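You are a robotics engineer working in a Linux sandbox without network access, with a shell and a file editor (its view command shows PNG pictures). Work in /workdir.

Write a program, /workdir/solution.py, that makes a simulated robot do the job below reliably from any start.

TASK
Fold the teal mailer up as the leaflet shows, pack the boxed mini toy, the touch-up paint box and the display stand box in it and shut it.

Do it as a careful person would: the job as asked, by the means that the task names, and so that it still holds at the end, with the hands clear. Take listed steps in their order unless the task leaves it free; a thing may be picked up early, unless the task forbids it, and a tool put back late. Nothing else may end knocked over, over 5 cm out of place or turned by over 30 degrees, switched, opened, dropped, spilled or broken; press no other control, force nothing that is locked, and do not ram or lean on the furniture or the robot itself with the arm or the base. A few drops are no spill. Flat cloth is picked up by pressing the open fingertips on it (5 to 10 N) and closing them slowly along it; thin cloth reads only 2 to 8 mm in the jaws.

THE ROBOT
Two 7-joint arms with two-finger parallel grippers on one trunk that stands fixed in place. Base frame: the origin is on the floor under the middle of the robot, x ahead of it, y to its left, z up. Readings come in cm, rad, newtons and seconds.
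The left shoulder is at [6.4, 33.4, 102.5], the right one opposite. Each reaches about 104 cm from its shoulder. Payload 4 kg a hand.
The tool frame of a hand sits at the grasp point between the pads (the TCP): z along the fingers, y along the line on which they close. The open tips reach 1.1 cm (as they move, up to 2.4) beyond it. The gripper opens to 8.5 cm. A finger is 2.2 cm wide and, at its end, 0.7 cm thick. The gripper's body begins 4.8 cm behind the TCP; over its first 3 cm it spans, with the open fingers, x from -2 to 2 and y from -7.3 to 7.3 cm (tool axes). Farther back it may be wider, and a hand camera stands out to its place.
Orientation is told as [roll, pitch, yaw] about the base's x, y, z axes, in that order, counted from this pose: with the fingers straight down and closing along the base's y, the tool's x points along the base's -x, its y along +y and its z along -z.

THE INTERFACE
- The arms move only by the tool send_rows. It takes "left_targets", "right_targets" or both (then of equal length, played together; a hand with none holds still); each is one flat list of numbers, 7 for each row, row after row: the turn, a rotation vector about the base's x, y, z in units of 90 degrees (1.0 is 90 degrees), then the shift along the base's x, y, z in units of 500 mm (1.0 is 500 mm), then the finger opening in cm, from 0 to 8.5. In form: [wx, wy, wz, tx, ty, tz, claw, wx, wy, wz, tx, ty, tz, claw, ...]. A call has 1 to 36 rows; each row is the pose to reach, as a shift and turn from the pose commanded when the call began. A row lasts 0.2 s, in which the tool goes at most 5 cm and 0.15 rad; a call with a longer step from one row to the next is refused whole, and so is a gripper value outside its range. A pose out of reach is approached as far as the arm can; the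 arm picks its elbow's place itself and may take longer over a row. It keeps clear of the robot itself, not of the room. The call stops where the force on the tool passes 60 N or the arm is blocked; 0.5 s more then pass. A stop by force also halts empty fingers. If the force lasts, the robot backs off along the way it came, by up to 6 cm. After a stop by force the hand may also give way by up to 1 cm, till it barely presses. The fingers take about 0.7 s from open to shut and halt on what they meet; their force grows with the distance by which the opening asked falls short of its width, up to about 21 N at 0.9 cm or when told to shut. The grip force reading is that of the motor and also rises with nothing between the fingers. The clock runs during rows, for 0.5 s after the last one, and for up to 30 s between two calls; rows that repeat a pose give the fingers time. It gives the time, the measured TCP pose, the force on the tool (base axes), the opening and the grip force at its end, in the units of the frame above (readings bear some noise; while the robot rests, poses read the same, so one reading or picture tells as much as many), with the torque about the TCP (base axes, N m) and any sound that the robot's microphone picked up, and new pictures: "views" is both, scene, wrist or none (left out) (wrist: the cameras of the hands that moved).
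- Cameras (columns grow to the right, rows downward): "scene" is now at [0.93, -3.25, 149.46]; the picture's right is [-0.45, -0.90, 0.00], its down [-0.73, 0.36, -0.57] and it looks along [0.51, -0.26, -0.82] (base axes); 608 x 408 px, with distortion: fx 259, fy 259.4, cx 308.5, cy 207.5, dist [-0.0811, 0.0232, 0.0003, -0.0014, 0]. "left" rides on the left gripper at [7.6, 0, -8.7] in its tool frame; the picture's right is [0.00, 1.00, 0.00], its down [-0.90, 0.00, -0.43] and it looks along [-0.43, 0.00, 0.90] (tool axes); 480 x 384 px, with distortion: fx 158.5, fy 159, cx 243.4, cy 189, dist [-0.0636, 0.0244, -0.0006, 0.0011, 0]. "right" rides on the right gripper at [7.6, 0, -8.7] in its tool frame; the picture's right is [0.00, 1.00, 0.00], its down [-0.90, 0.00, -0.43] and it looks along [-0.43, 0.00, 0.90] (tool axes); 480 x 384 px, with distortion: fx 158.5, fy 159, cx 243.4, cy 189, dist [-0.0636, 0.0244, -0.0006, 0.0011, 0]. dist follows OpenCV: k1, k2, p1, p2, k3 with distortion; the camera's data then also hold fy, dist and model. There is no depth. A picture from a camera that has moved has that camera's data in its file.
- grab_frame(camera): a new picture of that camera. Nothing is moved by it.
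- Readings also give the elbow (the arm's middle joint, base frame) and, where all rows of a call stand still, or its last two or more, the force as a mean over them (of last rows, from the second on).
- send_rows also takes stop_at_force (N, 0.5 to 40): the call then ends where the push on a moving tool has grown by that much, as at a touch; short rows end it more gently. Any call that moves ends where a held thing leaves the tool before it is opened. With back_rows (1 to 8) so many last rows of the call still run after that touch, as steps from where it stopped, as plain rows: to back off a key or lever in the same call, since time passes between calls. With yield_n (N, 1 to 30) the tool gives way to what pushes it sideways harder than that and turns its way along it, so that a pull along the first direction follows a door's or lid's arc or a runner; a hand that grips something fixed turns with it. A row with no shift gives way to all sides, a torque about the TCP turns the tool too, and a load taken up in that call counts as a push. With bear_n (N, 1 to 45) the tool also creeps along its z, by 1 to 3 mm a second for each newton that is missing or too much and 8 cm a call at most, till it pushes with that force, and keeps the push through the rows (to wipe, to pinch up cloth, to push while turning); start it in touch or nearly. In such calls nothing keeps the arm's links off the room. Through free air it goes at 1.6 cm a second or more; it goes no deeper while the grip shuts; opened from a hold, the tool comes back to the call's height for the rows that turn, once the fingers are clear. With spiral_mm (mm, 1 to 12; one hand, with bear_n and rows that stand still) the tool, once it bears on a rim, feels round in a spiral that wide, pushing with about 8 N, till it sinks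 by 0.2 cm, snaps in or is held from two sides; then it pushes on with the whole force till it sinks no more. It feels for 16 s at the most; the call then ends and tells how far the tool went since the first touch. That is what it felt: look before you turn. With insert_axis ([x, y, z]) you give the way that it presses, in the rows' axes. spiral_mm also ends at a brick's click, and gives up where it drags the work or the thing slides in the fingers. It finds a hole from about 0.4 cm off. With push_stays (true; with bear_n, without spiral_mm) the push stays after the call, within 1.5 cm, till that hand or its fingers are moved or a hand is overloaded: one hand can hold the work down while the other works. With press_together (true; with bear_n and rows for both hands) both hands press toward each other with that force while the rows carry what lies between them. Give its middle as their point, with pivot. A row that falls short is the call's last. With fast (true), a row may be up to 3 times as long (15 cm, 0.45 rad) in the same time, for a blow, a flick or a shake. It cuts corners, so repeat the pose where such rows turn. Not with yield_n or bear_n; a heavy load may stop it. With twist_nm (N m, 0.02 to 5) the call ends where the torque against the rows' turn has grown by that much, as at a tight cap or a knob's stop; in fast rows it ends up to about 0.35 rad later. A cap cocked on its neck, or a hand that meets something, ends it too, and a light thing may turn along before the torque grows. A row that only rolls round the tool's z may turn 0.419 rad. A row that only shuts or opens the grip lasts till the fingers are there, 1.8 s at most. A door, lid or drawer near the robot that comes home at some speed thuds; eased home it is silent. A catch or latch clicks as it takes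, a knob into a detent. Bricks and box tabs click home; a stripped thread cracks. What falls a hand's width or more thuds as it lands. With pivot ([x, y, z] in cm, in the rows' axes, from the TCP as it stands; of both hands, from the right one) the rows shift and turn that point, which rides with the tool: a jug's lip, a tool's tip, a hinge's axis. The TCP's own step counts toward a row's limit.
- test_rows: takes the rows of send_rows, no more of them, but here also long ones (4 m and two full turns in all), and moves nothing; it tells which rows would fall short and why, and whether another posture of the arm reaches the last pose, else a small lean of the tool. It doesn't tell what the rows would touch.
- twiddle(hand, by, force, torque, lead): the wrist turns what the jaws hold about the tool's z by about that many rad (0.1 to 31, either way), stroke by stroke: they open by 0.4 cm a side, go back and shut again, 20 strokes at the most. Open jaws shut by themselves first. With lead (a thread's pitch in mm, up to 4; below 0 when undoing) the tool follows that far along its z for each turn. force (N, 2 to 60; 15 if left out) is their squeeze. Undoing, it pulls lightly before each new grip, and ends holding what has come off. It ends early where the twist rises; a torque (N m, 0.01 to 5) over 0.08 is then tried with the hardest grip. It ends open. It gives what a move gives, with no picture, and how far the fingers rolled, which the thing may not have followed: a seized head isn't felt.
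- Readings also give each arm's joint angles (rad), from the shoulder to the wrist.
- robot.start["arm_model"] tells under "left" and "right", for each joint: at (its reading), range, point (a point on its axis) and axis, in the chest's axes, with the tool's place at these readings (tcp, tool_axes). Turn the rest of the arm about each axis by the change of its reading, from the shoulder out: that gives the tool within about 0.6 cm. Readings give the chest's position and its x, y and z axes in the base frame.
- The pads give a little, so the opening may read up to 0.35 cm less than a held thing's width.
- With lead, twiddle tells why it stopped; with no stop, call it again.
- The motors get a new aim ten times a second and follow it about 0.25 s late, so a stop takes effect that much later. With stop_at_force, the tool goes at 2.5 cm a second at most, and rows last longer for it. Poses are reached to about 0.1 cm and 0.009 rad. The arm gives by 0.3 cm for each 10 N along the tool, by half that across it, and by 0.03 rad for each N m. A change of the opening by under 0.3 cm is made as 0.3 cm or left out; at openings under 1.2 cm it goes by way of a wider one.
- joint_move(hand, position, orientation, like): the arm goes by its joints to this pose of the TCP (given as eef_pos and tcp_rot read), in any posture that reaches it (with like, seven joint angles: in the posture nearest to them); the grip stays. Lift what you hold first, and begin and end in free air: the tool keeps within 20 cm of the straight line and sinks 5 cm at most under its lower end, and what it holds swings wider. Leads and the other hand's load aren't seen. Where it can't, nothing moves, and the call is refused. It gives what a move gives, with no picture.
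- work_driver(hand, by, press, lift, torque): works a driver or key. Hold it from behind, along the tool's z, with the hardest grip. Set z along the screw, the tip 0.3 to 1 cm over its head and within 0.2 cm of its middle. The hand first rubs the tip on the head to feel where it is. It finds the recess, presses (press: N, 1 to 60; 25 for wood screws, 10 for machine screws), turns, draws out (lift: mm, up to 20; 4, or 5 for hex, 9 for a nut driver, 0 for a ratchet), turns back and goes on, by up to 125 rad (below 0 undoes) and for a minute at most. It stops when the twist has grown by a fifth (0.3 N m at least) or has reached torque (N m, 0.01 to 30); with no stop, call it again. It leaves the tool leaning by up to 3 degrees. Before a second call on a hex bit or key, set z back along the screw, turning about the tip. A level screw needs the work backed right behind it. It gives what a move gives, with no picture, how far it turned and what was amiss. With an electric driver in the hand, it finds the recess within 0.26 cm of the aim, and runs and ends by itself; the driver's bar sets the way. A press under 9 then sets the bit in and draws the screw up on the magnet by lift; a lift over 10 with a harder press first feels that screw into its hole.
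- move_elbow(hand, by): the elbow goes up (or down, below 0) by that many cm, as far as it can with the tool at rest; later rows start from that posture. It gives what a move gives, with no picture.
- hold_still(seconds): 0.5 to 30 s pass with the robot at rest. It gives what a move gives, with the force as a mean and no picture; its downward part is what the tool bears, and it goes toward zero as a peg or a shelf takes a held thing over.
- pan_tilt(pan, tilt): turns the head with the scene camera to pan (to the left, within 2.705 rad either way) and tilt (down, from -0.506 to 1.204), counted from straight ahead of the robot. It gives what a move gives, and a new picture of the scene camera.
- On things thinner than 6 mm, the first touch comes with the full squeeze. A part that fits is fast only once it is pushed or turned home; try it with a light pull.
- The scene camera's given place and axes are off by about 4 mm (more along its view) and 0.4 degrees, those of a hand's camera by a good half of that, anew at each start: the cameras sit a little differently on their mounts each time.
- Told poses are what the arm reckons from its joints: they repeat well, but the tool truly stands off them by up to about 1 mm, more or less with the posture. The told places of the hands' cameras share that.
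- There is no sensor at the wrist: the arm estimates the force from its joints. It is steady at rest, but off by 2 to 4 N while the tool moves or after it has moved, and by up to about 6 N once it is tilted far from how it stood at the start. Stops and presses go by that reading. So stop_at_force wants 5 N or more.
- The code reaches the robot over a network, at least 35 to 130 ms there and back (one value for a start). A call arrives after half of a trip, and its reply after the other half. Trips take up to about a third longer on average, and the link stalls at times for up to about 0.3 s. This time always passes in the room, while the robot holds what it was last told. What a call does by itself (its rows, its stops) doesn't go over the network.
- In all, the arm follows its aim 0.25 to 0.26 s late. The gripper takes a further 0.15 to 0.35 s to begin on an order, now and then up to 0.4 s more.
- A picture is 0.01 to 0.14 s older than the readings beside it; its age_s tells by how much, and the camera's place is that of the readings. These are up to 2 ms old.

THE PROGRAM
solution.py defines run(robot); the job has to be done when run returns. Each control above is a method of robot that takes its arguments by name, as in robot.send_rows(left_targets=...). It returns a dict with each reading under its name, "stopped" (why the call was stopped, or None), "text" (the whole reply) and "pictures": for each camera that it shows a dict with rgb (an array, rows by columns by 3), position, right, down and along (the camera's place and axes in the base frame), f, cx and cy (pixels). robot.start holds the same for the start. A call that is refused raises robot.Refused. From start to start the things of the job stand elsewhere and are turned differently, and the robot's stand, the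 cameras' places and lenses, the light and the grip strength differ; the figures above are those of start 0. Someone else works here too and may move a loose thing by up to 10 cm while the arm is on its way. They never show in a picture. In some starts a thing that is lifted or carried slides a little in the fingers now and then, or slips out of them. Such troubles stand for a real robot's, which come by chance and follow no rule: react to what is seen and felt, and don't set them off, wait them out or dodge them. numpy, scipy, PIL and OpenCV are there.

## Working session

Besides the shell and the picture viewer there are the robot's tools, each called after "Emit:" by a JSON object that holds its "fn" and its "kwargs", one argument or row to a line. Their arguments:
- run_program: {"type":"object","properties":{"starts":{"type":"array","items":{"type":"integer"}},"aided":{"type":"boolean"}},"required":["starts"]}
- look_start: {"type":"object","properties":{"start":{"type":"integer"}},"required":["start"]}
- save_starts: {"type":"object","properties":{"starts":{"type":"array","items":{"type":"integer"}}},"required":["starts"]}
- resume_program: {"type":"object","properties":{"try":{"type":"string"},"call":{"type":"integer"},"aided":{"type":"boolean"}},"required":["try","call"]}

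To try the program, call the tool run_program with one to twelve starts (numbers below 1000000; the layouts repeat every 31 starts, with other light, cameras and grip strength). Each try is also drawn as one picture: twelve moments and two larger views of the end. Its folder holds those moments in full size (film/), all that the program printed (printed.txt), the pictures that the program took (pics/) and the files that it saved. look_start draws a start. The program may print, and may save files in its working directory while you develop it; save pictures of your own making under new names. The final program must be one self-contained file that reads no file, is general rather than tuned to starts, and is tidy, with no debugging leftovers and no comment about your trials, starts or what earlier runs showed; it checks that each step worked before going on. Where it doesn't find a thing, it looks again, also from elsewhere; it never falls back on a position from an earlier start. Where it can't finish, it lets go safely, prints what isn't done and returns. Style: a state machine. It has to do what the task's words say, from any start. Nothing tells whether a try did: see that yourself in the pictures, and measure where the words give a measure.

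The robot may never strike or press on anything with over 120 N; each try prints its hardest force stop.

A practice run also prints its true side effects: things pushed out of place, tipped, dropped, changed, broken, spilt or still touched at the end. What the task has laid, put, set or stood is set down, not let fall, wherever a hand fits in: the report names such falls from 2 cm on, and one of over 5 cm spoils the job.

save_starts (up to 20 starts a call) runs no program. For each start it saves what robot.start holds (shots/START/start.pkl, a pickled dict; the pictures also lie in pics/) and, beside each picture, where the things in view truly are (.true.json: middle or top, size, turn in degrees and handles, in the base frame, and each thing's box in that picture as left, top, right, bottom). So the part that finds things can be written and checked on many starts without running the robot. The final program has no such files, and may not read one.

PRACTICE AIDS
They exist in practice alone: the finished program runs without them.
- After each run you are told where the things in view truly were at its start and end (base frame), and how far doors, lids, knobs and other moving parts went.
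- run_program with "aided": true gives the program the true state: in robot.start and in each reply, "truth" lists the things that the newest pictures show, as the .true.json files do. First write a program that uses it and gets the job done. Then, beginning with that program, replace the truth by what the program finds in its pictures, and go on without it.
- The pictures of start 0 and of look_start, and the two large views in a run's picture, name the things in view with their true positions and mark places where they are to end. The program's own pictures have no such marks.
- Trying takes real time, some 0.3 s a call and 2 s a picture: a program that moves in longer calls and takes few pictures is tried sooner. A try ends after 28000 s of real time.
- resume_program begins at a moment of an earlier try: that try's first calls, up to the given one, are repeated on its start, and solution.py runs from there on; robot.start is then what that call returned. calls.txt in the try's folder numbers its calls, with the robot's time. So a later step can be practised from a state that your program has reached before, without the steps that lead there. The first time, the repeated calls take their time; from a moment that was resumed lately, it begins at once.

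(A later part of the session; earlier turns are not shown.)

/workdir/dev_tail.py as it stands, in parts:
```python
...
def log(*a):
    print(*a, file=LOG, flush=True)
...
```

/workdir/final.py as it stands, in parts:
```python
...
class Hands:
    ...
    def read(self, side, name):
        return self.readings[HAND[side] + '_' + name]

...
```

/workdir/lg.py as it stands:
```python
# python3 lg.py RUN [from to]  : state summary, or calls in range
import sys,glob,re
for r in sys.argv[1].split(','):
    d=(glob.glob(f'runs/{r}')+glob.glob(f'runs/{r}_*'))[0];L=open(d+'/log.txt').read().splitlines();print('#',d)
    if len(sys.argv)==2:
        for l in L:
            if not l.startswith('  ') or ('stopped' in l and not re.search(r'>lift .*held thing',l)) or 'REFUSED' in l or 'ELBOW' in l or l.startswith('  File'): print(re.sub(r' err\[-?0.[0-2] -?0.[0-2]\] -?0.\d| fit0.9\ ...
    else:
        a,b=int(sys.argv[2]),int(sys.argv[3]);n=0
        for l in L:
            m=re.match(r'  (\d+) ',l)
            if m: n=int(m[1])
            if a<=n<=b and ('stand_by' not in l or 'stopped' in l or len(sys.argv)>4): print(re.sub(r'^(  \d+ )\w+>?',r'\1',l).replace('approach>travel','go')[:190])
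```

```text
truly, at the end (base frame, cm): teal mailer left wall top middle [51.6, -3.5, 80.4], turned to 94.0 degrees (shut 90.0, open 0.0); teal mailer right wall top middle [55.7, -21.0, 80.4], turned to 93.6 degrees (shut 90.0, open 0.0); teal mailer left outer wall middle [51.5, -3.2, 77.3], turned to 89.6 degrees (shut 90.0, open 0.0); teal mailer left lid wing middle [51.8, -4.2, 77.9], turned to 89.0 degrees (shut 90.0, open 0.0); teal mailer left inner wall middle [51.7, -3.8, 77.3], turned to 85.3 degrees (shut 90.0, open 0.0); teal mailer right outer wall middle [55.8, -21.4, 77.3], turned to 89.6 degrees (shut 90.0, open 0.0); teal mailer right lid wing middle [55.6, -20.3, 77.9], turned to 89.0 degrees (shut 90.0, open 0.0); teal mailer right inner wall middle [55.6, -20.7, 77.3], turned to 85.8 degrees (shut 90.0, open 0.0); teal mailer front wall middle [47.6, -13.7, 77.3], turned to 89.2 degrees (shut 90.0, open 0.0); teal mailer lid middle [53.7, -12.3, 80.2], turned to 91.0 degrees (shut 90.0, open 0.0); teal mailer back wall middle [59.6, -10.9, 77.3], turned to 91.2 degrees (shut 90.0, open 0.0); mailer leaflet middle [96.8, 4.4, 88.2], turned -46.0 degrees
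truly, parts that move: teal mailer left lid wing turns from 90 (shut) to 0 (open) degrees: 0 at the start, 0 to 142.9 on the way, 89 at the end; teal mailer left back ear turns from 90 (shut) to 0 (open) degrees: 0 at the start, -51.7 to 141.2 on the way, 89.5 at the end; teal mailer left inner wall turns from 90 (shut) to 0 (open) degrees: 0 at the start, 0 to 101.1 on the way, 85.3 at the end; teal mailer left wall top turns from 90 (shut) to 0 (open) degrees: 0 at the start, -0.5 to 97.3 on the way, 94 at the end; teal mailer left outer wall turns from 90 (shut) to 0 (open) degrees: 0 at the start, 0 to 90.4 on the way, 89.6 at the end; teal mailer front wall turns from 90 (shut) to 0 (open) degrees: 0 at the start, 0 to 144.4 on the way, 89.2 at the end; teal mailer left front ear turns from 90 (shut) to 0 (open) degrees: -0 at the start, -22.3 to 147.9 on the way, 89.5 at the end; teal mailer lid turns from 90 (shut) to 0 (open) degrees: -0 at the start, -4.6 to 91 on the way, 91 at the end
The mailer is folded, packed and shut.

start 38: the program ran to its end; ended at 915 s after 449 calls; force stops 0; side effects: none; picture: runs/062_start38/film.png
truly, at the start (base frame, cm): teal mailer middle [59.1, -10.2, 74.1], turned -62.0 degrees; boxed mini toy middle [60.8, 14.9, 75.3], turned 159.0 degrees; teal mailer inside top [59.4, -10.0, 74.3], turned -62.0 degrees; touch-up paint box middle [80.3, -30.1, 74.9], turned -22.0 degrees; display stand box middle [97.4, -11.8, 74.8], turned 93.0 degrees; teal mailer right front ear middle [56.5, -24.9, 74.1], turned to -0.0 degrees (shut 90.0, open 0.0); teal mailer front wall middle [50.9, -14.6, 74.1], turned to 0.0 degrees (shut 90.0, open 0.0); teal mailer left inner wall middle [49.9, 6.9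, 74.1], turned to 0.0 degrees (shut 90.0, open 0.0); teal mailer right outer wall middle [65.0, -21.2, 74.1], turned to 0.0 degrees (shut 90.0, open 0.0); teal mailer right wall top middle [66.6, -24.3, 74.1], turned to 0.0 degrees (shut 90.0, open 0.0); teal mailer left wall top middle [51.5, 3.9, 74.1], turned to 0.0 degrees (shut 90.0, open 0.0); teal mailer right inner wall middle [68.2, -27.3, 74.1], turned to 0.0 degrees (shut 90.0, open 0.0); teal mailer left outer wall middle [53.2, 0.8, 74.1], turned to 0.0 degrees (shut 90.0, open 0.0); teal mailer left front ear middle [45.4, -4.2, 74.1], turned to -0.0 degrees (shut 90.0, open 0.0); teal mailer left back ear middle [61.6, 4.5, 74.1], turned to 0.0 degrees (shut 90.0, open 0.0); teal mailer right back ear middle [72.7, -16.2, 74.1], turned to 0.0 degrees (shut 90.0, open 0.0)
truly, at the end (base frame, cm): teal mailer left wall top middle [49.9, 4.5, 80.4], turned to 92.7 degrees (shut 90.0, open 0.0); teal mailer right wall top middle [55.2, -12.8, 80.4], turned to 93.8 degrees (shut 90.0, open 0.0); teal mailer left outer wall middle [49.8, 4.8, 77.3], turned to 89.6 degrees (shut 90.0, open 0.0); teal mailer left lid wing middle [50.1, 3.7, 77.9], turned to 89.0 degrees (shut 90.0, open 0.0); teal mailer left inner wall middle [50.0, 4.1, 77.3], turned to 86.6 degrees (shut 90.0, open 0.0); teal mailer right outer wall middle [55.3, -13.1, 77.3], turned to 89.6 degrees (shut 90.0, open 0.0); teal mailer right lid wing middle [55.0, -12.0, 77.9], turned to 88.9 degrees (shut 90.0, open 0.0); teal mailer right inner wall middle [55.1, -12.4, 77.3], turned to 85.6 degrees (shut 90.0, open 0.0); teal mailer front wall middle [46.6, -6.0, 77.3], turned to 89.2 degrees (shut 90.0, open 0.0); teal mailer lid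 middle [52.6, -4.1, 80.2], turned to 91.0 degrees (shut 90.0, open 0.0); teal mailer back wall middle [58.4, -2.3, 77.3], turned to 91.2 degrees (shut 90.0, open 0.0); mailer leaflet middle [89.6, 18.0, 88.2], turned -45.0 degrees
truly, parts that move: teal mailer right front ear turns from 90 (shut) to 0 (open) degrees: -0 at the start, -14.7 to 146.1 on the way, 89.6 at the end; teal mailer front wall turns from 90 (shut) to 0 (open) degrees: 0 at the start, 0 to 141.9 on the way, 89.2 at the end; teal mailer left inner wall turns from 90 (shut) to 0 (open) degrees: 0 at the start, 0 to 110.4 on the way, 86.6 at the end; teal mailer right outer wall turns from 90 (shut) to 0 (open) degrees: 0 at the start, 0 to 90.3 on the way, 89.6 at the end; teal mailer right wall top turns from 90 (shut) to 0 (open) degrees: 0 at the start, -0.5 to 94.9 on the way, 93.8 at the end; teal mailer left wall top turns from 90 (shut) to 0 (open) degrees: 0 at the start, -0.5 to 94 on the way, 92.7 at the end; teal mailer right inner wall turns from 90 (shut) to 0 (open) degrees: 0 at the start, 0 to 109.1 on the way, 85.6 at the end; teal mailer left outer wall turns from 90 (shut) to 0 (open) degrees: 0 at the start, 0 to 90.4 on the way, 89.6 at the end
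The mailer is folded, packed and shut.

start 40: the program ran to its end; ended at 901 s after 441 calls; force stops 0; side effects: none; picture: runs/062_start40/film.png
truly, at the start (base frame, cm): teal mailer middle [51.8, -0.6, 74.1], turned -40.0 degrees; boxed mini toy middle [47.3, 25.4, 75.3], turned 137.0 degrees; teal mailer inside top [52.0, -0.3, 74.3], turned -40.0 degrees; touch-up paint box middle [75.6, -5.6, 74.9], turned -156.0 degrees; display stand box middle [78.2, -15.9, 74.8], turned -1.0 degrees; teal mailer right front ear middle [54.9, -15.1, 74.1], turned to -0.0 degrees (shut 90.0, open 0.0); teal mailer front wall middle [45.8, -7.7, 74.1], turned to 0.0 degrees (shut 90.0, open 0.0); teal mailer right outer wall middle [61.4, -8.6, 74.1], turned to 0.0 degrees (shut 90.0, open 0.0); teal mailer right wall top middle [64.0, -10.8, 74.1], turned to 0.0 degrees (shut 90.0, open 0.0); teal mailer right inner wall middle [66.7, -13.0, 74.1], turned to 0.0 degrees (shut 90.0, open 0.0); teal mailer right back ear middle [66.7, -1.1, 74.1], turned to 0.0 degrees (shut 90.0, open 0.0); teal mailer left front ear middle [36.9, -0.1, 74.1], turned to -0.0 degrees (shut 90.0, open 0.0); teal mailer left back ear middle [48.6, 14.0, 74.1], turned to 0.0 degrees (shut 90.0, open 0.0); teal mailer left wall top middle [39.5, 9.7, 74.1], turned to 0.0 degrees (shut 90.0, open 0.0); teal mailer left outer wall middle [42.2, 7.4, 74.1], turned to 0.0 degrees (shut 90.0, open 0.0); teal mailer left inner wall middle [36.9, 11.9, 74.1], turned to 0.0 degrees (shut 90.0, open 0.0)
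truly, at the end (base frame, cm): teal mailer left wall top middle [50.8, 3.5, 80.4], turned to 94.1 degrees (shut 90.0, open 0.0); teal mailer right wall top middle [55.8, -13.8, 80.4], turned to 93.6 degrees (shut 90.0, open 0.0); teal mailer left outer wall middle [50.7, 3.8, 77.3], turned to 89.6 degrees (shut 90.0, open 0.0); teal mailer left lid wing middle [51.0, 2.8, 77.9], turned to 89.0 degrees (shut 90.0, open 0.0); teal mailer left inner wall middle [50.9, 3.2, 77.3], turned to 85.3 degrees (shut 90.0, open 0.0); teal mailer right outer wall middle [55.9, -14.1, 77.3], turned to 89.6 degrees (shut 90.0, open 0.0); teal mailer right lid wing middle [55.6, -13.1, 77.9], turned to 89.0 degrees (shut 90.0, open 0.0); teal mailer right inner wall middle [55.7, -13.4, 77.3], turned to 85.7 degrees (shut 90.0, open 0.0); teal mailer front wall middle [47.3, -6.9, 77.3], turned to 89.2 degrees (shut 90.0, open 0.0); teal mailer tuck flap middle [47.6, -6.8, 77.3], turned to 89.2 degrees (shut 90.0, open 0.0); teal mailer lid middle [53.3, -5.1, 80.3], turned to 90.4 degrees (shut 90.0, open 0.0); teal mailer back wall middle [59.1, -3.5, 77.3], turned to 91.2 degrees (shut 90.0, open 0.0); mailer leaflet middle [82.5, 25.1, 88.2], turned -45.0 degrees; light switch rocker middle [83.7, 34.2, 119.3], turned to 7.0 degrees (shut -7.0, open 7.0)
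truly, parts that move: teal mailer right front ear turns from 90 (shut) to 0 (open) degrees: -0 at the start, -24.4 to 147.5 on the way, 89.5 at the end; teal mailer front wall turns from 90 (shut) to 0 (open) degrees: 0 at the start, 0 to 145.2 on the way, 89.2 at the end; teal mailer right outer wall turns from 90 (shut) to 0 (open) degrees: 0 at the start, -0.5 to 90.1 on the way, 89.6 at the end; teal mailer right wall top turns from 90 (shut) to 0 (open) degrees: 0 at the start, -0.5 to 97.8 on the way, 93.6 at the end; teal mailer right inner wall turns from 90 (shut) to 0 (open) degrees: 0 at the start, 0 to 107.9 on the way, 85.7 at the end; teal mailer right back ear turns from 90 (shut) to 0 (open) degrees: 0 at the start, -53.2 to 141.6 on the way, 89.5 at the end; teal mailer left front ear turns from 90 (shut) to 0 (open) degrees: -0 at the start, -24.4 to 149.5 on the way, 89.5 at the end; teal mailer left back ear turns from 90 (shut) to 0 (open) degrees: 0 at the start, -53.2 to 142.6 on the way, 89.5 at the end
The mailer is folded, packed and shut.

start 41: the program ran to its end; ended at 914 s after 423 calls; force stops 0; side effects: none; picture: runs/062_start41/film.png
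truly, at the start (base frame, cm): teal mailer middle [54.9, 7.8, 74.1], turned -102.0 degrees; boxed mini toy middle [79.4, 29.3, 75.3], turned 50.0 degrees; teal mailer inside top [55.3, 7.7, 74.3], turned -102.0 degrees; touch-up paint box middle [67.3, -20.1, 74.9], turned -54.0 degrees; display stand box middle [77.9, -20.0, 74.8], turned 131.0 degrees; teal mailer right inner wall middle [50.8, -11.2, 74.1], turned to 0.0 degrees (shut 90.0, open 0.0); teal mailer left front ear middle [48.4, 21.2, 74.1], turned to -0.0 degrees (shut 90.0, open 0.0); teal mailer right wall top middle [51.5, -7.9, 74.1], turned to 0.0 degrees (shut 90.0, open 0.0); teal mailer left outer wall middle [57.5, 20.0, 74.1], turned to 0.0 degrees (shut 90.0, open 0.0); teal mailer left wall top middle [58.3, 23.4, 74.1], turned to 0.0 degrees (shut 90.0, open 0.0); teal mailer left inner wall middle [59.0, 26.7, 74.1], turned to 0.0 degrees (shut 90.0, open 0.0); teal mailer front wall middle [45.8, 9.7, 74.1], turned to 0.0 degrees (shut 90.0, open 0.0); teal mailer right outer wall middle [52.3, -4.4, 74.1], turned to 0.0 degrees (shut 90.0, open 0.0); teal mailer right back ear middle [61.4, -5.6, 74.1], turned to 0.0 degrees (shut 90.0, open 0.0); teal mailer left back ear middle [66.3, 17.3, 74.1], turned to 0.0 degrees (shut 90.0, open 0.0); teal mailer right front ear middle [43.5, -1.8, 74.1], turned to -0.0 degrees (shut 90.0, open 0.0)
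truly, at the end (base frame, cm): teal mailer right wall top middle [51.7, -1.8, 80.4], turned to 93.2 degrees (shut 90.0, open 0.0); teal mailer left wall top middle [57.2, 15.4, 80.4], turned to 93.6 degrees (shut 90.0, open 0.0); teal mailer right outer wall middle [51.6, -2.1, 77.3], turned to 89.6 degrees (shut 90.0, open 0.0); teal mailer right lid wing middle [52.0, -1.1, 77.9], turned to 89.0 degrees (shut 90.0, open 0.0); teal mailer right inner wall middle [51.9, -1.4, 77.3], turned to 86.1 degrees (shut 90.0, open 0.0); teal mailer left outer wall middle [57.3, 15.7, 77.3], turned to 89.6 degrees (shut 90.0, open 0.0); teal mailer left lid wing middle [57.0, 14.7, 77.9], turned to 89.0 degrees (shut 90.0, open 0.0); teal mailer left inner wall middle [57.1, 15.0, 77.3], turned to 85.8 degrees (shut 90.0, open 0.0); teal mailer front wall middle [48.6, 8.7, 77.3], turned to 89.2 degrees (shut 90.0, open 0.0); teal mailer lid middle [54.5, 6.8, 80.2], turned to 91.0 degrees (shut 90.0, open 0.0); teal mailer back wall middle [60.3, 5.0, 77.3], turned to 91.2 degrees (shut 90.0, open 0.0)
truly, parts that move: teal mailer right inner wall turns from 90 (shut) to 0 (open) degrees: 0 at the start, 0 to 106.7 on the way, 86.1 at the end; teal mailer left front ear turns from 90 (shut) to 0 (open) degrees: -0 at the start, -20.2 to 146.8 on the way, 89.5 at the end; teal mailer right wall top turns from 90 (shut) to 0 (open) degrees: 0 at the start, -0.5 to 94.1 on the way, 93.2 at the end; teal mailer left outer wall turns from 90 (shut) to 0 (open) degrees: 0 at the start, 0 to 90 on the way, 89.6 at the end; teal mailer left wall top turns from 90 (shut) to 0 (open) degrees: 0 at the start, -0.5 to 95.8 on the way, 93.6 at the end; teal mailer left inner wall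 turns from 90 (shut) to 0 (open) degrees: 0 at the start, 0 to 109 on the way, 85.8 at the end; teal mailer front wall turns from 90 (shut) to 0 (open) degrees: 0 at the start, 0 to 143.6 on the way, 89.2 at the end; teal mailer right outer wall turns from 90 (shut) to 0 (open) degrees: 0 at the start, -0.4 to 90.4 on the way, 89.6 at the end
pack: the touch-up paint box is not where it seemed to be
The mailer is folded, packed and shut.

start 49: the program ran to its end; ended at 940 s after 472 calls; force stops 0; side effects: none; picture: runs/062_start49/film.png
truly, at the start (base frame, cm): teal mailer middle [58.9, -0.2, 74.1], turned -26.0 degrees; boxed mini toy middle [48.3, 26.0, 75.3], turned 23.0 degrees; teal mailer inside top [59.1, 0.1, 74.3], turned -26.0 degrees; touch-up paint box middle [85.6, 6.9, 74.9], turned -122.0 degrees; display stand box middle [82.0, 0.5, 74.8], turned -121.0 degrees; teal mailer front wall middle [54.9, -8.6, 74.1], turned to 0.0 degrees (shut 90.0, open 0.0); teal mailer left front ear middle [44.4, -3.4, 74.1], turned to -0.0 degrees (shut 90.0, open 0.0); teal mailer right front ear middle [65.6, -13.6, 74.1], turned to -0.0 degrees (shut 90.0, open 0.0); teal mailer left outer wall middle [47.7, 5.2, 74.1], turned to 0.0 degrees (shut 90.0, open 0.0); teal mailer left lid wing middle [57.4, 21.0, 74.1], turned to 0.0 degrees (shut 90.0, open 0.0); teal mailer right outer wall middle [70.2, -5.6, 74.1], turned to 0.0 degrees (shut 90.0, open 0.0); teal mailer left back ear middle [52.3, 13.1, 74.1], turned to 0.0 degrees (shut 90.0, open 0.0); teal mailer left wall top middle [44.5, 6.7, 74.1], turned to 0.0 degrees (shut 90.0, open 0.0); teal mailer right wall top middle [73.4, -7.1, 74.1], turned to 0.0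 degrees (shut 90.0, open 0.0); teal mailer back wall middle [63.0, 8.2, 74.1], turned to -0.0 degrees (shut 90.0, open 0.0); teal mailer left inner wall middle [41.4, 8.1, 74.1], turned to 0.0 degrees (shut 90.0, open 0.0)
truly, at the end (base frame, cm): teal mailer middle [56.0, 4.7, 74.1], turned -69.0 degrees; boxed mini toy middle [56.9, 35.8, 75.3], turned -88.0 degrees; teal mailer inside top [56.4, 4.9, 74.3], turned -69.0 degrees; touch-up paint box middle [69.6, 34.3, 74.9], turned -124.0 degrees; display stand box middle [82.0, 0.5, 74.8], turned -121.0 degrees; teal mailer left lid wing middle [59.1, 17.2, 86.5], turned to 1.3 degrees (shut 90.0, open 0.0); teal mailer left inner wall middle [50.9, 18.3, 78.8], turned to 65.1 degrees (shut 90.0, open 0.0); teal mailer left wall top middle [50.4, 19.4, 75.7], turned to 39.5 degrees (shut 90.0, open 0.0); teal mailer right front ear middle [55.9, -5.2, 77.4], turned to 84.8 degrees (shut 90.0, open 0.0); teal mailer left back ear middle [56.2, 14.9, 77.4], turned to 81.4 degrees (shut 90.0, open 0.0); teal mailer right inner wall middle [63.0, -13.4, 74.4], turned to 1.0 degrees (shut 90.0, open 0.0); teal mailer right lid wing middle [66.7, -2.5, 86.5], turned to 0.0 degrees (shut 90.0, open 0.0); teal mailer left outer wall middle [51.6, 16.3, 74.8], turned to 11.9 degrees (shut 90.0, open 0.0); teal mailer right wall top middle [61.7, -10.2, 74.2], turned to 1.2 degrees (shut 90.0, open 0.0); teal mailer left front ear middle [49.3, 12.0, 77.4], turned to 86.8 degrees (shut 90.0, open 0.0); teal mailer right outer wall middle [60.5, -7.0, 74.2], turned to 0.6 degrees (shut 90.0, open 0.0)
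truly, parts that move: teal mailer front wall turns from 90 (shut) to 0 (open) degrees: 0 at the start, 0 to 143.3 on the way, 84.6 at the end; teal mailer left front ear turns from 90 (shut) to 0 (open) degrees: -0 at the start, -19.3 to 149.8 on the way, 86.8 at the end; teal mailer right front ear turns from 90 (shut) to 0 (open) degrees: -0 at the start, -19.3 to 147.6 on the way, 84.8 at the end; teal mailer left outer wall turns from 90 (shut) to 0 (open) degrees: 0 at the start, 0 to 90.1 on the way, 11.9 at the end; teal mailer left lid wing turns from 90 (shut) to 0 (open) degrees: 0 at the start, 0 to 6.3 on the way, 1.3 at the end; teal mailer right outer wall turns from 90 (shut) to 0 (open) degrees: 0 at the start, 0 to 4.6 on the way, 0.6 at the end; teal mailer left back ear turns from 90 (shut) to 0 (open) degrees: 0 at the start, -39.9 to 141.1 on the way, 81.4 at the end; teal mailer left wall top turns from 90 (shut) to 0 (open) degrees: 0 at the start, -0.6 to 73.8 on the way, 39.5 at the end
side walls: the side wall is not in the fingers
side walls: the side wall is not in the fingers
side walls: the side wall is not in the fingers
side walls: the side wall is not in the fingers
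side walls: the side wall is not in the fingers
side walls: the side wall is not in the fingers
Not done: side walls, pack, lid place, wings, flap, shut, press home
```

```bash
cd /workdir; for r in 49 43 81; do python3 lg.py 062_start$r | grep -v "clear\|survey" | cut -c1-150 | head -24; done
```

```text
# runs/062_start49
== overhang 60-71 M(55.5 -3.6 -24)
== back crease 71-91 M(55.3 -3.6 -24) back=29/29
== front wall 91-107 M(55.3 -3.5 -23) front=88/84 back=29/29
== work place 107-122 M(55.9 5.3 -73) front=87/84 back=29/29
== back wall 122-138 M(55.4 5.0 -71) front=85/84 back=89/88
== ears 138-159 M(55.4 5.2 -70) front=79/75 back=79/78
== ears 159-181 M(55.4 5.1 -70) front=79/75 back=79/78
== side walls 181-240 M(55.5 5.0 -70) front=88/85 back=86/84 oL=12/13 tL=23/36 iL=81/65
!! side walls 270 Trouble('the side wall is not in the fingers')
== side walls 240-270 M(55.5 5.0 -70) front=88/90 back=90/85 oL=12/6 tL=23/46 iL=81/83
!! side walls 309 Trouble('the side wall is not in the fingers')
== side walls 281-309 M(55.6 4.8 -70) front=87/90 back=90/84 oL=12/7 tL=31/45 iL=78/84
!! side walls 347 Trouble('the side wall is not in the fingers')
== side walls 320-347 M(55.8 5.1 -71) front=87/90 back=90/84 oL=12/10 tL=33/46 iL=76/84
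!! side walls 385 Trouble('the side wall is not in the fingers')
== side walls 358-385 M(56.1 4.9 -71) front=87/90 back=90/84 feL=80/90 beL=80/90 oL=12/10 tL=33/45 iL=75/85
!! side walls 423 Trouble('the side wall is not in the fingers')
== side walls 396-423 M(56.1 4.8 -71) front=87/90 back=90/84 feL=80/90 beL=80/90 oL=11/11 tL=34/45 iL=75/85
!! side walls 461 Trouble('the side wall is not in the fingers')
== side walls 434-461 M(56.3 4.8 -71) front=87/90 back=90/84 feL=80/90 beL=80/90 oL=11/11 tL=34/45 iL=75/83
real 1766 s
# runs/062_start43
== overhang 44-55 M(32.9 -52.2 -82)
== back crease 55-75 M(32.7 -52.0 -81) back=29/29
== front wall 75-90 M(33.8 -52.4 -74) front=83/79 back=28/28
== work place 90-104 M(44.2 -34.6 -84) tilt12 front=74/79 back=16/28
== back wall 104-120 M(44.0 -34.5 -84) front=81/78 back=90/89 wL=0/9
== ears 120-142 M(44.0 -34.4 -84) front=76/73 back=80/80 feL=10/-1 beL=-30/-19 wL=0/9
??  153 ears>stroke>get_ready>can_follow left hand would fall short: row 9, 10, 11 (row 9: joint 7 at its end (1 is at the shoulder); short by 1.6 cm 
== ears 142-166 M(44.0 -34.4 -84) front=77/72 back=79/78 wL=0/9
== side walls 166-225 M(43.6 -34.7 -84) front=84/80 back=87/86 oL=11/13 tL=11/35 iL=92/66 wL=0/10
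!! side walls 253 Trouble('the side wall is not in the fingers')
== side walls 225-253 M(43.6 -34.7 -84) front=84/90 back=90/85 feL=80/90 beL=80/90 oL=11/8 tL=11/45 iL=92/86 wL=0/10
!! side walls 295 Trouble('the side wall is not in the fingers')
== side walls 267-295 M(43.5 -34.7 -84) front=88/90 back=90/85 oL=15/10 tL=12/45 iL=95/86 wL=0/10
!! side walls 334 Trouble('the side wall is not in the fingers')
== side walls 306-334 M(43.1 -34.9 -81) front=83/90 back=90/85 beR=90/81 feL=80/90 beL=80/90 oL=13/6 tL=3/44 iL=103/87 wL=0/10
!! side walls 376 Trouble('the side wall is not in the fingers')
== side walls 348-376 M(43.0 -34.7 -81) front=84/90 back=90/85 beR=90/81 feL=80/90 beL=80/90 oL=14/9 tL=-0/45 iL=106/88 wL=0/10
!! side walls 415 Trouble('the side wall is not in the fingers')
== side walls 387-415 M(42.6 -34.8 -78) front=85/90 back=90/85 beR=90/81 feL=80/90 beL=80/90 oL=13/8 tL=1/45 iL=106/88 wL=0/10
!! side walls 457 Trouble('the side wall is not in the fingers')
== side walls 429-457 M(42.5 -34.8 -78) front=84/90 back=90/85 beR=90/81 oL=13/9 tL=1/45 iL=105/85 wL=0/10
real 1886 s
# runs/062_start81
== overhang 84-99 M(59.6 24.9 -12)
== back crease 99-121 M(59.4 24.8 -12) back=29/30
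== front wall 121-136 M(59.3 24.9 -11) front=88/84 back=29/29
== back wall 136-169 M(42.4 28.3 -93) front=86/84 back=86/86
== back wall 169-187 M(42.4 28.2 -93) front=86/84 back=90/90
??  194 ears>stroke>get_ready>can_follow right hand would fall short: row 16, 17, 18, 19, 20, 21, 22 (row 16: the arm would meet the robot's body; sho
== ears 187-214 M(42.6 28.4 -93) front=78/75 back=82/80 beL=-10/-19
== ears 214-259 M(39.0 30.2 -133) front=108/79 back=80/80
!! side walls 280 Trouble('the front wall is not in the fingers')
== side walls 259-280 M(39.0 30.2 -133) front=108/68 back=90/90
  321 side_walls>roll>grip l5 p[-8.9 -0.1 2.0] F[2 -0 0] w0.92 stopped in row 1 (left hand): the held thing left the tool
== side walls 288-354 M(36.9 30.4 -135) front=93/84 back=88/87 oL=22/22 tL=90/44 iL=94/64
!! side walls 401 Trouble('the side wall is not in the fingers')
== side walls 354-401 M(36.9 30.0 -135) err[-0.3 -0.0] 0.1 front=96/91 back=88/85 oL=22/2 tL=88/62 iL=99/104
!! side walls 446 Trouble('the side wall is not in the fingers')
== side walls 413-446 M(37.3 31.3 -135) err[-0.9 0.1] -0.1 front=98/91 back=90/82 oL=5/-0 tL=91/63 iL=87/109
!! side walls 476 Trouble('the mailer has moved')
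== side walls 458-476 M(36.7 31.0 -135) err[-1.0 0.4] 4.2 front=98/84 back=90/90 oL=19/13 tL=102/43 iL=89/64
!! side walls 513 Trouble('the side wall is not in the fingers')
== side walls 484-513 M(37.1 30.3 -134) front=87/91 back=88/85 oL=11/8 tL=103/48 iL=93/81
  530 side_walls>square_back_wall>stroke>get_ready>travel>follow r17 p[12.8 11.7 17.0] F[-1 2 -1] w0.00 stopped in row 17 (left hand): the held thing 
!! side walls 544 Trouble('the mailer has moved')
== side walls 524-544 M(36.9 30.4 -134) err[-1.0 0.3] 2.3 front=93/84 back=90/90 oL=12/18 tL=106/44 iL=93/64
```

```bash
cd /workdir && python3 lg.py 062_start83 | grep "pack\|stopped" | cut -c1-190; cat tmp/mall.txt | grep -v "scenery" | cut -c1-220
```

```text
  125 ears>stroke>get_ready>travel>follow l12 p[-21.8 2.3 16.9] F[-3 0 -2] w0.00 stopped in row 2 (right hand): the held thing left the tool
== pack 215-240 M(53.4 -3.0 -77) err[0.0 0.2] 1.3 wR=3/0 wL=1/1 mini[0.3 0.1]-11 paint[0.2 0.0]-2 stand@[4.9 0.5 1.1]3
== pack 240-266 M(53.5 -3.0 -76) err[0.1 0.2] 1.5 wR=4/0 wL=1/1 mini[0.2 0.1]-9 stand@[5.0 0.5 1.1]3 paint@[-5.0 0.2 1.2]0
  282 pack>set_in>pick>clasp>grip l5 p[-24.1 35.8 1.4] F[-0 0 0] w4.08 stopped in row 5 (left hand): the held thing left the tool
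== pack 266-301 M(53.4 -2.9 -77) err[0.1 0.2] 1.4 wR=4/0 wL=1/1 paint@[-5.3 0.3 1.2]-1 stand@[5.0 0.5 1.1]3 mini@[0.1 0.4 1.6]1
== pack 301-305 M(53.4 -2.9 -76) err[0.1 0.2] 1.5 wR=4/0 wL=1/1 mini@[0.1 0.4 1.6]1 paint@[-5.3 0.3 1.2]-1 stand@[5.0 0.5 1.1]3
0 calls 342 rows 2756 cpu 109s park mini park paint NOPARK stand fetch stand [-4.  3.] park stand edge(55 -32 -29)r7.1 work(51 -18 -74)r3.7/2.3 Ur Ul
1 calls 245 rows 2176 cpu 47s park paint park stand edge(50 -3 -31)r6.9 work(55 2 -76)r3.5/2.7
2 calls 250 rows 2128 cpu 92s park stand edge(56 -14 -53)r4.8 work(55 -6 -78)r3.9/1.9
3 calls 265 rows 2298 cpu 85s Ul park mini park paint edge(56 -14 -52)r5.2 work(55 -6 -77)r3.5/1.8
4 calls 274 rows 2249 cpu 100s park stand park paint edge(50 -17 -42)r4.6 work(54 -12 -77)r3.5/2.4 Ur
5 calls 266 rows 2314 cpu 105s NOPARK stand fetch stand [-5.  1.] park stand edge(45 -20 -84)r1.3 work(54 -11 -79)r3.8/4.3
6 calls 287 rows 2417 cpu 104s Ul park mini park stand park paint edge(55 -23 -38)r11.1 work(54 -12 -78)r4.7/2.2 Ur
7 calls 263 rows 2223 cpu 78s park mini park stand edge(59 -16 -62)r4.1 work(56 -6 -77)r3.4/1.2
8 calls 264 rows 2339 cpu 72s park paint park stand edge(46 -12 -75)r2.3 work(54 -5 -75)r3.6/2.1
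9 calls 254 rows 2120 cpu 46s park stand edge(49 -9 -40)r3.3 work(53 -6 -75)r3.5/3.2
10 calls 209 rows 2053 cpu 34s edge(50 8 -102)r4.4 work(54 7 -102)r6.1/3.7
11 calls 250 rows 2609 cpu 71s park mini park stand edge(37 -51 -72)r4.7 work(46 -32 -82)r3.2/3.8 Rl:ears Ul[ 0.9  0.6 -0.4  0.9  0.2  1.6  0.2] Ul
12 calls 238 rows 2462 cpu 57s park stand Ur edge(33 -52 -80)r1.9 work(46 -33 -80)r2.8/2.2 Ul
      l j7 ears>stroke -0.0 
      r j5 overhang>pin>approach>travel>make_way>follow -0.0 
      r leaflet clear_the_way>shift_item>park>pick 0.4 
13 calls 269 rows 2254 cpu 52s park paint NOPARK stand fetch stand [-3.  4.] park stand edge(53 -12 -44)r5.2 work(55 -5 -74)r3.8/1.3
14 calls 284 rows 2285 cpu 54s park paint edge(53 -19 -49)r4.8 work(52 -13 -74)r3.6/1.7 Ul
15 calls 245 rows 2192 cpu 53s park stand park paint edge(55 -6 -53)r4.3 work(55 2 -78)r3.7/2.7
16 calls 242 rows 2169 cpu 52s park stand park paint edge(51 -7 -21)r10.2 work(56 1 -76)r3.5/1.5
17 calls 246 rows 2152 cpu 54s park paint park stand edge(52 -4 -40)r5.9 work(55 -1 -75)r3.5/2.0
18 calls 259 rows 2333 cpu 57s park mini park paint edge(56 -3 -26)r11.2 work(57 7 -76)r3.6/0.9 lid (56 11 -86)r0.6/4.0
19 calls 379 rows 3127 cpu 93s park mini park paint NOPARK stand fetch stand [-2. -4.] Ul park stand edge(58 25 -16)r3.4 back(43 28 -91)r-11.7/-4.1 ears(37 30 -136)r-9.9/-6.9 side(45 32 -76)r-11.6/-5.1 Ul Ul lid (43 28 -
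      l arm-leaflet clear_the_way>shift_item>park>pick>travel>make_way>follow 0.4; clear_the_way>stand_by>travel>follow 0.4 
      l j5 pack>set_in>pick>travel>make_way>follow -0.1; pack>stand_by>travel>follow -0.1 
      l j7 clear_the_way>stand_by>travel>follow -0.7; clear_the_way>shift_item>park>pick>travel>make_way>follow -0.7 +2
20 calls 212 rows 2088 cpu 37s Ul edge(50 7 -81)r7.8 work(55 5 -81)r4.1/3.6 Ul
21 calls 212 rows 2051 cpu 38s edge(50 2 -72)r5.6 work(55 -1 -77)r4.6/2.1
22 calls 265 rows 2346 cpu 56s park mini park paint edge(54 -5 -50)r4.2 work(56 -2 -75)r3.5/0.9 lid (56 7 -80)r0.1/3.5
23 calls 308 rows 2463 cpu 57s park stand Ul park paint edge(59 -24 -63)r4.7 work(52 -13 -73)r3.4/1.1 Ul
24 calls 293 rows 2394 cpu 59s park paint park stand edge(54 -22 -34)r10.4 work(53 -11 -74)r4.1/1.6 Ur Ul
25 calls 253 rows 2186 cpu 53s park stand park paint edge(55 -14 -40)r9.4 work(54 -4 -75)r3.8/2.1
26 calls 313 rows 2596 cpu 68s park mini park paint park stand edge(52 -21 -29)r9.6 work(53 -13 -74)r3.6/2.1 Ur Ul
27 calls 250 rows 2194 cpu 52s park stand park paint edge(56 -6 -54)r4.1 work(55 -1 -74)r3.6/1.2
28 calls 285 rows 2350 cpu 83s park mini park stand park paint park stand edge(57 -14 -54)r4.8 work(55 -5 -74)r3.8/1.3
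29 calls 268 rows 2238 cpu 70s park paint edge(55 -13 -49)r5.3 work(54 -7 -74)r3.6/1.8 Ul
30 calls 250 rows 2114 cpu 43s park stand edge(48 -9 -35)r4.6 work(54 -4 -75)r3.8/2.1
```

```bash
cd /workdir && python3 lg.py 062_start49 182 268 | cut -c1-130 | grep -v "follow\|let_go"
```

```text
# runs/062_start49
  185 square_back_wall>pin>press r4 p[18.4 0.5 0.8] F[-1 -4 24] w6.73
  188 square_back_wall>stroke l9 p[-12.7 6.0 13.5] F[1 1 -0] w0.00
  189 square_back_wall>stroke>wait r0 p[18.4 0.6 0.7] F[-1 -4 24] w6.73 l0 p[-12.7 6.0 13.5] F[-0 1 0] w0.00
  190 square_back_wall>stroke l6 p[-12.7 12.4 16.6] F[0 0 -1] w0.00
  191 square_back_wall>lift r2 p[18.5 0.2 5.0] F[2 -1 -1] w6.50 stopped in row 2 (right hand): the held thing left the tool; the c
  192 square_back_wall>lift r1 p[18.5 0.2 5.0] F[1 -1 -1] w6.50
  199 hold_front_wall r6 p[3.7 -6.2 4.1] F[2 -1 1] w0.27
  200 hold_front_wall>grip r5 p[3.7 -6.2 4.1] F[2 -2 2] w0.27
  204 roll r5 p[4.3 -6.3 6.3] F[2 -1 -4] w0.27
  205 roll l4 p[-21.4 -0.1 1.9] F[-3 1 0] w0.00
  206 roll r5 p[3.7 -6.3 4.1] F[2 0 -0] w0.27 l5 p[-20.2 -0.1 4.4] F[-3 0 -1] w0.00
  207 roll l11 p[-9.9 -0.1 11.5] F[0 1 -1] w0.00
  208 roll l22 p[-8.9 -0.2 2.0] F[4 1 -1] w1.60
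  209 roll>grip l5 p[-9.0 -0.1 2.0] F[2 -0 -1] w0.91
  210 lock l1 p[-9.0 -0.1 2.0] F[2 -0 -1] w0.91
  211 lock l12 p[-9.0 -0.1 2.0] F[1 -1 -2] w0.91
  212 lock>grip l6 p[-9.0 -0.1 2.1] F[1 -1 -2] w3.00
  213 lock l6 p[-8.6 0.9 8.5] F[-0 -0 -2] w0.00
  214 lock l8 p[-7.9 1.0 7.1] F[3 -2 27] w0.00
  215 lock>wait r0 p[3.6 -6.3 4.1] F[-2 -0 0] w0.27 l0 p[-7.9 1.0 7.0] F[3 -2 26] w0.00
  216 lock l3 p[-8.6 1.0 8.4] F[0 0 -2] w0.00
  217 lock l7 p[-9.1 -0.1 2.1] F[-2 0 1] w4.98
  218 lock l3 p[-9.0 -0.2 2.1] F[2 -1 -2] w0.27
  219 lock l12 p[-9.0 -0.1 2.1] F[-2 -3 -2] w0.30
  220 lock>grip l6 p[-9.0 -0.1 2.1] F[-1 -0 -2] w2.96
  221 lock l6 p[-8.7 0.9 8.5] F[-1 -1 -3] w0.00
  222 lock l8 p[-8.7 0.9 5.0] F[1 -1 -3] w0.00
  223 lock>wait r0 p[3.7 -6.3 4.1] F[1 -0 2] w0.27 l0 p[-8.7 0.9 5.0] F[1 -1 -3] w0.00
  224 lock l3 p[-8.7 0.9 8.5] F[-0 -2 -4] w0.00
  225 lock l7 p[-8.8 -0.1 2.3] F[5 0 0] w5.17
  226 lock l3 p[-8.9 -0.2 2.3] F[2 -3 4] w0.27
  227 lock l12 p[-9.0 -0.2 2.1] F[1 -2 0] w0.27
  228 lock>grip l6 p[-9.0 -0.1 2.2] F[3 -0 -1] w3.04
  229 lock l6 p[-8.7 1.0 8.4] F[-0 0 -2] w0.00
  230 lock l9 p[-8.7 1.0 4.6] F[0 -1 0] w0.00
  231 lock>wait r0 p[3.7 -6.3 4.1] F[-0 -2 2] w0.27 l0 p[-8.7 1.0 4.6] F[0 -1 0] w0.00
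  232 lock l4 p[-8.7 0.9 8.6] F[-1 -0 -3] w0.00
  233 lock l7 p[-8.9 0.0 2.4] F[2 2 3] w5.02
  234 lift l3 p[-9.1 -0.1 10.1] F[0 -0 -4] w5.02
  235 release_front_wall r10 p[3.7 -7.2 10.0] F[3 -1 -2] w4.52
== side walls 181-240 t497 M(55.5 5.0 -70) err[0.1 0.1] 0.8 front=88/85 back=86/84 oL=12/13 tL=23/36 iL=81/65
  244 square_back_wall>pin>press r4 p[18.4 0.6 0.7] F[1 -5 26] w6.76
  246 square_back_wall>stroke>get_ready>travel>make_way>unwind r0 p[18.4 0.6 0.7] F[1 -5 26] w6.76 l0 p[-35.1 -5.9 26.9] F[0 -0 -1
  249 square_back_wall>stroke l8 p[-12.7 6.1 13.5] F[-1 1 -1] w0.00
  250 square_back_wall>stroke>wait r0 p[18.4 0.6 0.7] F[1 -5 26] w6.76 l0 p[-12.7 6.1 13.5] F[-2 1 -0] w0.00
  251 square_back_wall>stroke l6 p[-12.7 12.6 16.6] F[-1 0 -1] w0.00
  252 square_back_wall>lift r2 p[18.5 0.2 5.0] F[2 -1 -2] w6.54 stopped in row 2 (right hand): the held thing left the tool; the c
  253 square_back_wall>lift r1 p[18.5 0.2 5.0] F[1 -1 -2] w6.54
  260 hold_front_wall r6 p[3.7 -6.3 4.0] F[2 -1 -1] w0.27
  261 hold_front_wall>grip r5 p[3.7 -6.3 4.0] F[2 -1 -1] w0.27
  265 roll r5 p[4.4 -6.2 6.2] F[2 -0 -2] w0.27
  266 roll l4 p[-21.4 -0.1 1.9] F[-1 -0 0] w0.00
  267 roll r5 p[3.7 -6.3 4.0] F[2 -0 1] w0.27 l5 p[-20.2 -0.1 4.6] F[-2 -1 -1] w0.00
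  268 roll l11 p[-9.8 -0.0 11.6] F[-1 -1 -1] w0.00
```

```bash
cd /workdir && cat > tmp/bw.py <<'E'
import glob,re
for d in sorted(glob.glob('runs/05[78]_*')+glob.glob('runs/06[12]_*')+glob.glob('runs/049_*')):
    T=open(d+'/log.txt').read();L=T.splitlines()
    b=[re.search(r' back=(\S+)',l) for l in L if l.startswith('== back wall')];e=[re.search(r' back=(\S+)',l) for l in L if l.startswith('== ears')]
    f=[re.search(r' front=(\S+)',l) for l in L if l.startswith('== ears')]
    if not e or 'side_walls>lock' not in T: continue
    i=next(i for i,l in enumerate(L) if 'side_walls>lock' in l);ws=[]
    for l in L[i-2:i+9]:
        if 'heard' in l: ws.append('*');break
        ws+=re.findall(r' w(\d\.\d+)',l)[-1:]
    first=next(l for l in L if l.startswith('== side walls'))
    print(d[5:].replace('start',''),'FAIL' if 'oL=1' in first or 'oL=2' in first else '',' '.join(m[1] for m in b if m),'| ears',e[-1] and e[-1][1],f[-1] and f[-1][1],'|',' '.join(ws))
E
python3 tmp/bw.py
```

```text
049_10  89/87 97/96 | ears 85/83 80/77 | 2.40 2.40 2.36 0.92 *
049_14  87/87 96/96 | ears 83/83 79/75 | 1.88 0.92 0.92 *
049_15  92/91 | ears 79/78 81/77 | 2.44 2.44 2.44 0.96 *
049_16  89/87 97/97 | ears 83/83 80/77 | 2.44 2.41 2.41 0.92 *
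049_17  89/87 96/96 | ears 84/83 80/77 | 2.11 0.92 0.92 *
049_18  89/87 98/97 | ears 83/82 80/76 | 2.20 0.94 0.94 *
049_4  93/91 | ears 82/81 78/76 | 1.76 0.92 0.92 *
049_6  88/87 97/97 | ears 83/83 78/75 | 2.24 0.95 0.95 *
049_7  89/87 96/96 | ears 83/82 78 | 2.48 2.44 2.44 0.92 *
049_9  88/87 96/96 | ears 84/83 80/77 | 2.48 2.44 2.44 0.96 *
057_0  90/90 | ears 79/78 79/75 | 2.02 0.94 0.94 0.94 3.02 0.00 *
057_12  87/86 90/89 | ears 79/79 76/73 | 2.21 0.92 0.92 *
057_13  91/89 | ears 80/79 79 | 1.99 0.92 0.92 *
057_20  93/92 | ears 81/81 79/76 | 2.42 0.91 0.91 *
057_22  89/88 90/92 | ears 81/80 81/76 | 1.92 0.92 0.92 *
057_23  88/87 93/92 | ears 81/79 79/76 | 2.48 2.45 2.45 0.94 *
057_24  87/87 93/92 | ears 82/81 81/77 | 2.44 2.44 2.39 0.92 *
057_25  89/88 93/92 | ears 83/81 79/76 | 2.44 2.39 2.39 0.97 *
058_26  89/87 91/91 | ears 81/79 81/76 | 2.40 2.35 2.35 0.96 *
058_27  90/88 | ears 80/79 78/76 | 1.76 0.93 0.93 0.93 3.04 0.00 *
058_28  88/87 93/91 | ears 81/80 80/78 | 2.44 2.44 2.40 0.92 *
058_29  88/87 91/91 | ears 80/79 80/77 | 2.20 0.97 0.92 *
058_30  89/88 93/93 | ears 82/82 79/75 | 2.41 2.35 2.35 0.96 *
058_36  91/89 | ears 81/80 80/76 | 2.08 0.92 0.92 *
058_39  89/87 93/92 | ears 82/81 80/76 | 2.13 0.95 0.91 *
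058_42  89/88 91/90 | ears 80/80 75/67 | 1.79 0.93 0.93 0.96 2.94 0.00 *
058_44  89/87 94/92 | ears 82/81 78/75 | 2.37 0.96 0.91 *
061_31  87/87 91/91 | ears 81/80 79/76 | 1.75 0.92 0.92 *
061_32  88/87 93/92 | ears 82/81 79/76 | 2.16 0.91 0.91 *
061_33  88/87 94/92 | ears 82/81 78/76 | 1.87 0.95 0.95 *
061_34  88/87 91/91 | ears 81/80 80/76 | 2.04 0.92 0.92 *
061_35  88/88 93/93 | ears 82/80 81/77 | 2.45 2.41 2.41 *
061_45  88/88 93/93 | ears 82/81 80/77 | 2.48 2.44 2.44 0.96 *
061_50  86/87 91/91 | ears 80/80 82/78 | 1.68 0.94 0.94 0.94 3.04 0.00 *
061_52  89/87 94/92 | ears 82/80 79/76 | 2.47 2.44 2.39 0.91 *
061_54  87/86 92/91 | ears 83/81 79/76 | 2.04 0.92 0.92 *
061_73  89/88 92/91 | ears 80/80 80/73 | 2.40 2.40 2.40 0.91 *
062_37  88/87 92/92 | ears 82/80 80/76 | 2.45 2.41 2.41 0.97 *
062_38  91/90 | ears 80/79 79/76 | 1.72 0.92 0.92 *
062_40  89/87 93/92 | ears 82/81 80/77 | 2.48 2.43 2.43 0.96 *
062_41  89/87 92/91 | ears 81/80 80/78 | 2.39 0.92 0.92 *
062_43 FAIL 90/89 | ears 79/78 77/72 | 1.44 0.92 0.92 0.92 3.04 0.00 0.00 0.00 0.00 5.00 0.32
062_49 FAIL 89/88 | ears 79/78 79/75 | 1.60 0.91 0.91 0.91 3.00 0.00 0.00 0.00 0.00 4.98 0.27
062_67  89/87 91/91 | ears 82/80 79/76 | 1.89 0.96 0.96 *
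062_75  89/87 94/92 | ears 82/80 81/77 | 2.18 0.93 0.93 *
062_81  86/86 90/90 | ears 80/80 108/79 | 0.92 0.92 0.92 0.92 2.97 0.00 0.00 0.00 0.00 5.05 0.33
062_83  89/88 93/92 | ears 81/80 80/77 | 1.76 0.92 0.92 *
```

```bash
cd /workdir && python3 lg.py 062_start83 270 301 | cut -c1-150; sed -n 275,300p runs/062_start83/calls.txt | cut -c1-120; grep -n -i "broken\|toy" runs/062_start83/printed.txt | head -5; ls runs/062_start83 | head -20
```

```text
# runs/062_start83
  271 set_in>pick>travel>follow l30 p[-23.3 34.7 6.5] F[-1 -2 -1] w6.44
  273 set_in>pick l8 p[-24.1 35.7 1.3] F[-1 0 -0] w6.44
  274 set_in>pick>clasp>grip l5 p[-24.0 35.8 1.3] F[-1 -0 -0] w6.04
  275 set_in>pick>clasp>grip l5 p[-24.0 35.8 1.3] F[-1 0 -0] w5.72
  276 set_in>pick>clasp>grip l5 p[-24.1 35.8 1.3] F[-1 0 -0] w5.43
  277 set_in>pick>clasp>grip l5 p[-24.1 35.8 1.3] F[-1 -0 -1] w5.12
  278 set_in>pick>clasp>grip l5 p[-24.1 35.8 1.3] F[-1 -0 -1] w4.72
  279 set_in>pick>clasp>grip l5 p[-24.1 35.8 1.3] F[0 -0 0] w4.45
  280 set_in>pick>clasp>grip l5 p[-24.1 35.8 1.3] F[0 -0 0] w4.20
  281 set_in>pick>clasp>grip l5 p[-24.1 35.8 1.3] F[0 -0 0] w4.49
  282 set_in>pick>clasp>grip l5 p[-24.1 35.8 1.4] F[-0 0 0] w4.08 stopped in row 5 (left hand): the held thing left the tool; the commanded pose is no
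  283 set_in>pick>clasp>grip l1 p[-24.1 35.8 1.3] F[-0 0 0] w4.08
  284 set_in>pick>clasp>grip l5 p[-24.1 35.8 1.3] F[-0 -1 -0] w4.49
  285 set_in>pick>clasp>grip l5 p[-24.1 35.8 1.3] F[-0 -1 -0] w3.96
  286 set_in>pick>clasp>grip l5 p[-24.1 35.8 1.3] F[-0 -1 -1] w4.36
  287 set_in>pick>clasp>grip l5 p[-24.1 35.8 1.2] F[-0 -1 -0] w3.87
  288 set_in>pick>clasp>grip l5 p[-24.1 35.8 1.3] F[-0 -1 -0] w4.28
  289 set_in>pick>clasp>grip l5 p[-24.1 35.8 1.3] F[-0 -1 -0] w3.87
  290 set_in>pick>clasp>grip l5 p[-24.1 35.8 1.3] F[-0 -1 -0] w4.16
  291 set_in>pick>clasp>grip l5 p[-24.1 35.8 1.3] F[-0 -0 -1] w3.83
  292 set_in>pick l4 p[-24.1 35.8 4.6] F[-1 0 -2] w3.83
  293 set_in>carry>travel>follow l21 p[-24.9 -2.2 4.6] F[-1 -0 -0] w3.83
  294 set_in>carry>travel>follow l6 p[-16.0 -1.0 4.5] F[-0 0 -1] w3.83
  296 set_in l14 p[-0.0 0.1 4.0] F[-1 0 0] w3.83
  297 set_in>put_down l4 p[-0.0 0.1 2.0] F[-2 -1 1] w3.83
  298 set_in>put_down l5 p[-0.0 0.1 1.6] F[-2 0 1] w3.83
  299 set_in>put_down>grip l5 p[0.0 0.1 1.6] F[-2 -0 3] w4.64
  300 set_in>put_down l4 p[-0.1 0.2 4.5] F[-2 -0 -0] w4.64
  301 set_in>lift l2 p[-0.0 0.1 10.1] F[-2 -0 -1] w4.64
== pack 266-301 t679 M(53.4 -2.9 -77) err[0.1 0.2] 1.4 wR=4/0 wL=1/1 paint@[-5.3 0.3 1.2]-1 stand@[5.0 0.5 1.1]3 mini@[0.1 0.4 1.6]1
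275 631.7 s send_rows
276 633.4 s send_rows
277 635.0 s send_rows
278 636.7 s send_rows
279 638.4 s send_rows
280 640.0 s send_rows
281 641.7 s send_rows
282 643.8 s send_rows
283 644.7 s send_rows
284 646.3 s send_rows
285 648.2 s send_rows
286 649.8 s send_rows
287 651.9 s send_rows
288 653.7 s send_rows
289 655.8 s send_rows
290 657.4 s send_rows
291 659.4 s send_rows
292 660.9 s send_rows
293 666.0 s send_rows
294 667.8 s send_rows
295 668.0 s grab_frame
296 671.7 s send_rows
297 673.2 s send_rows
298 674.8 s send_rows
299 676.5 s send_rows
300 678.0 s send_rows
calls.txt
ckpt.pkl
film
film.png
joints.pkl
log.txt
pics
printed.txt
solution.py
```

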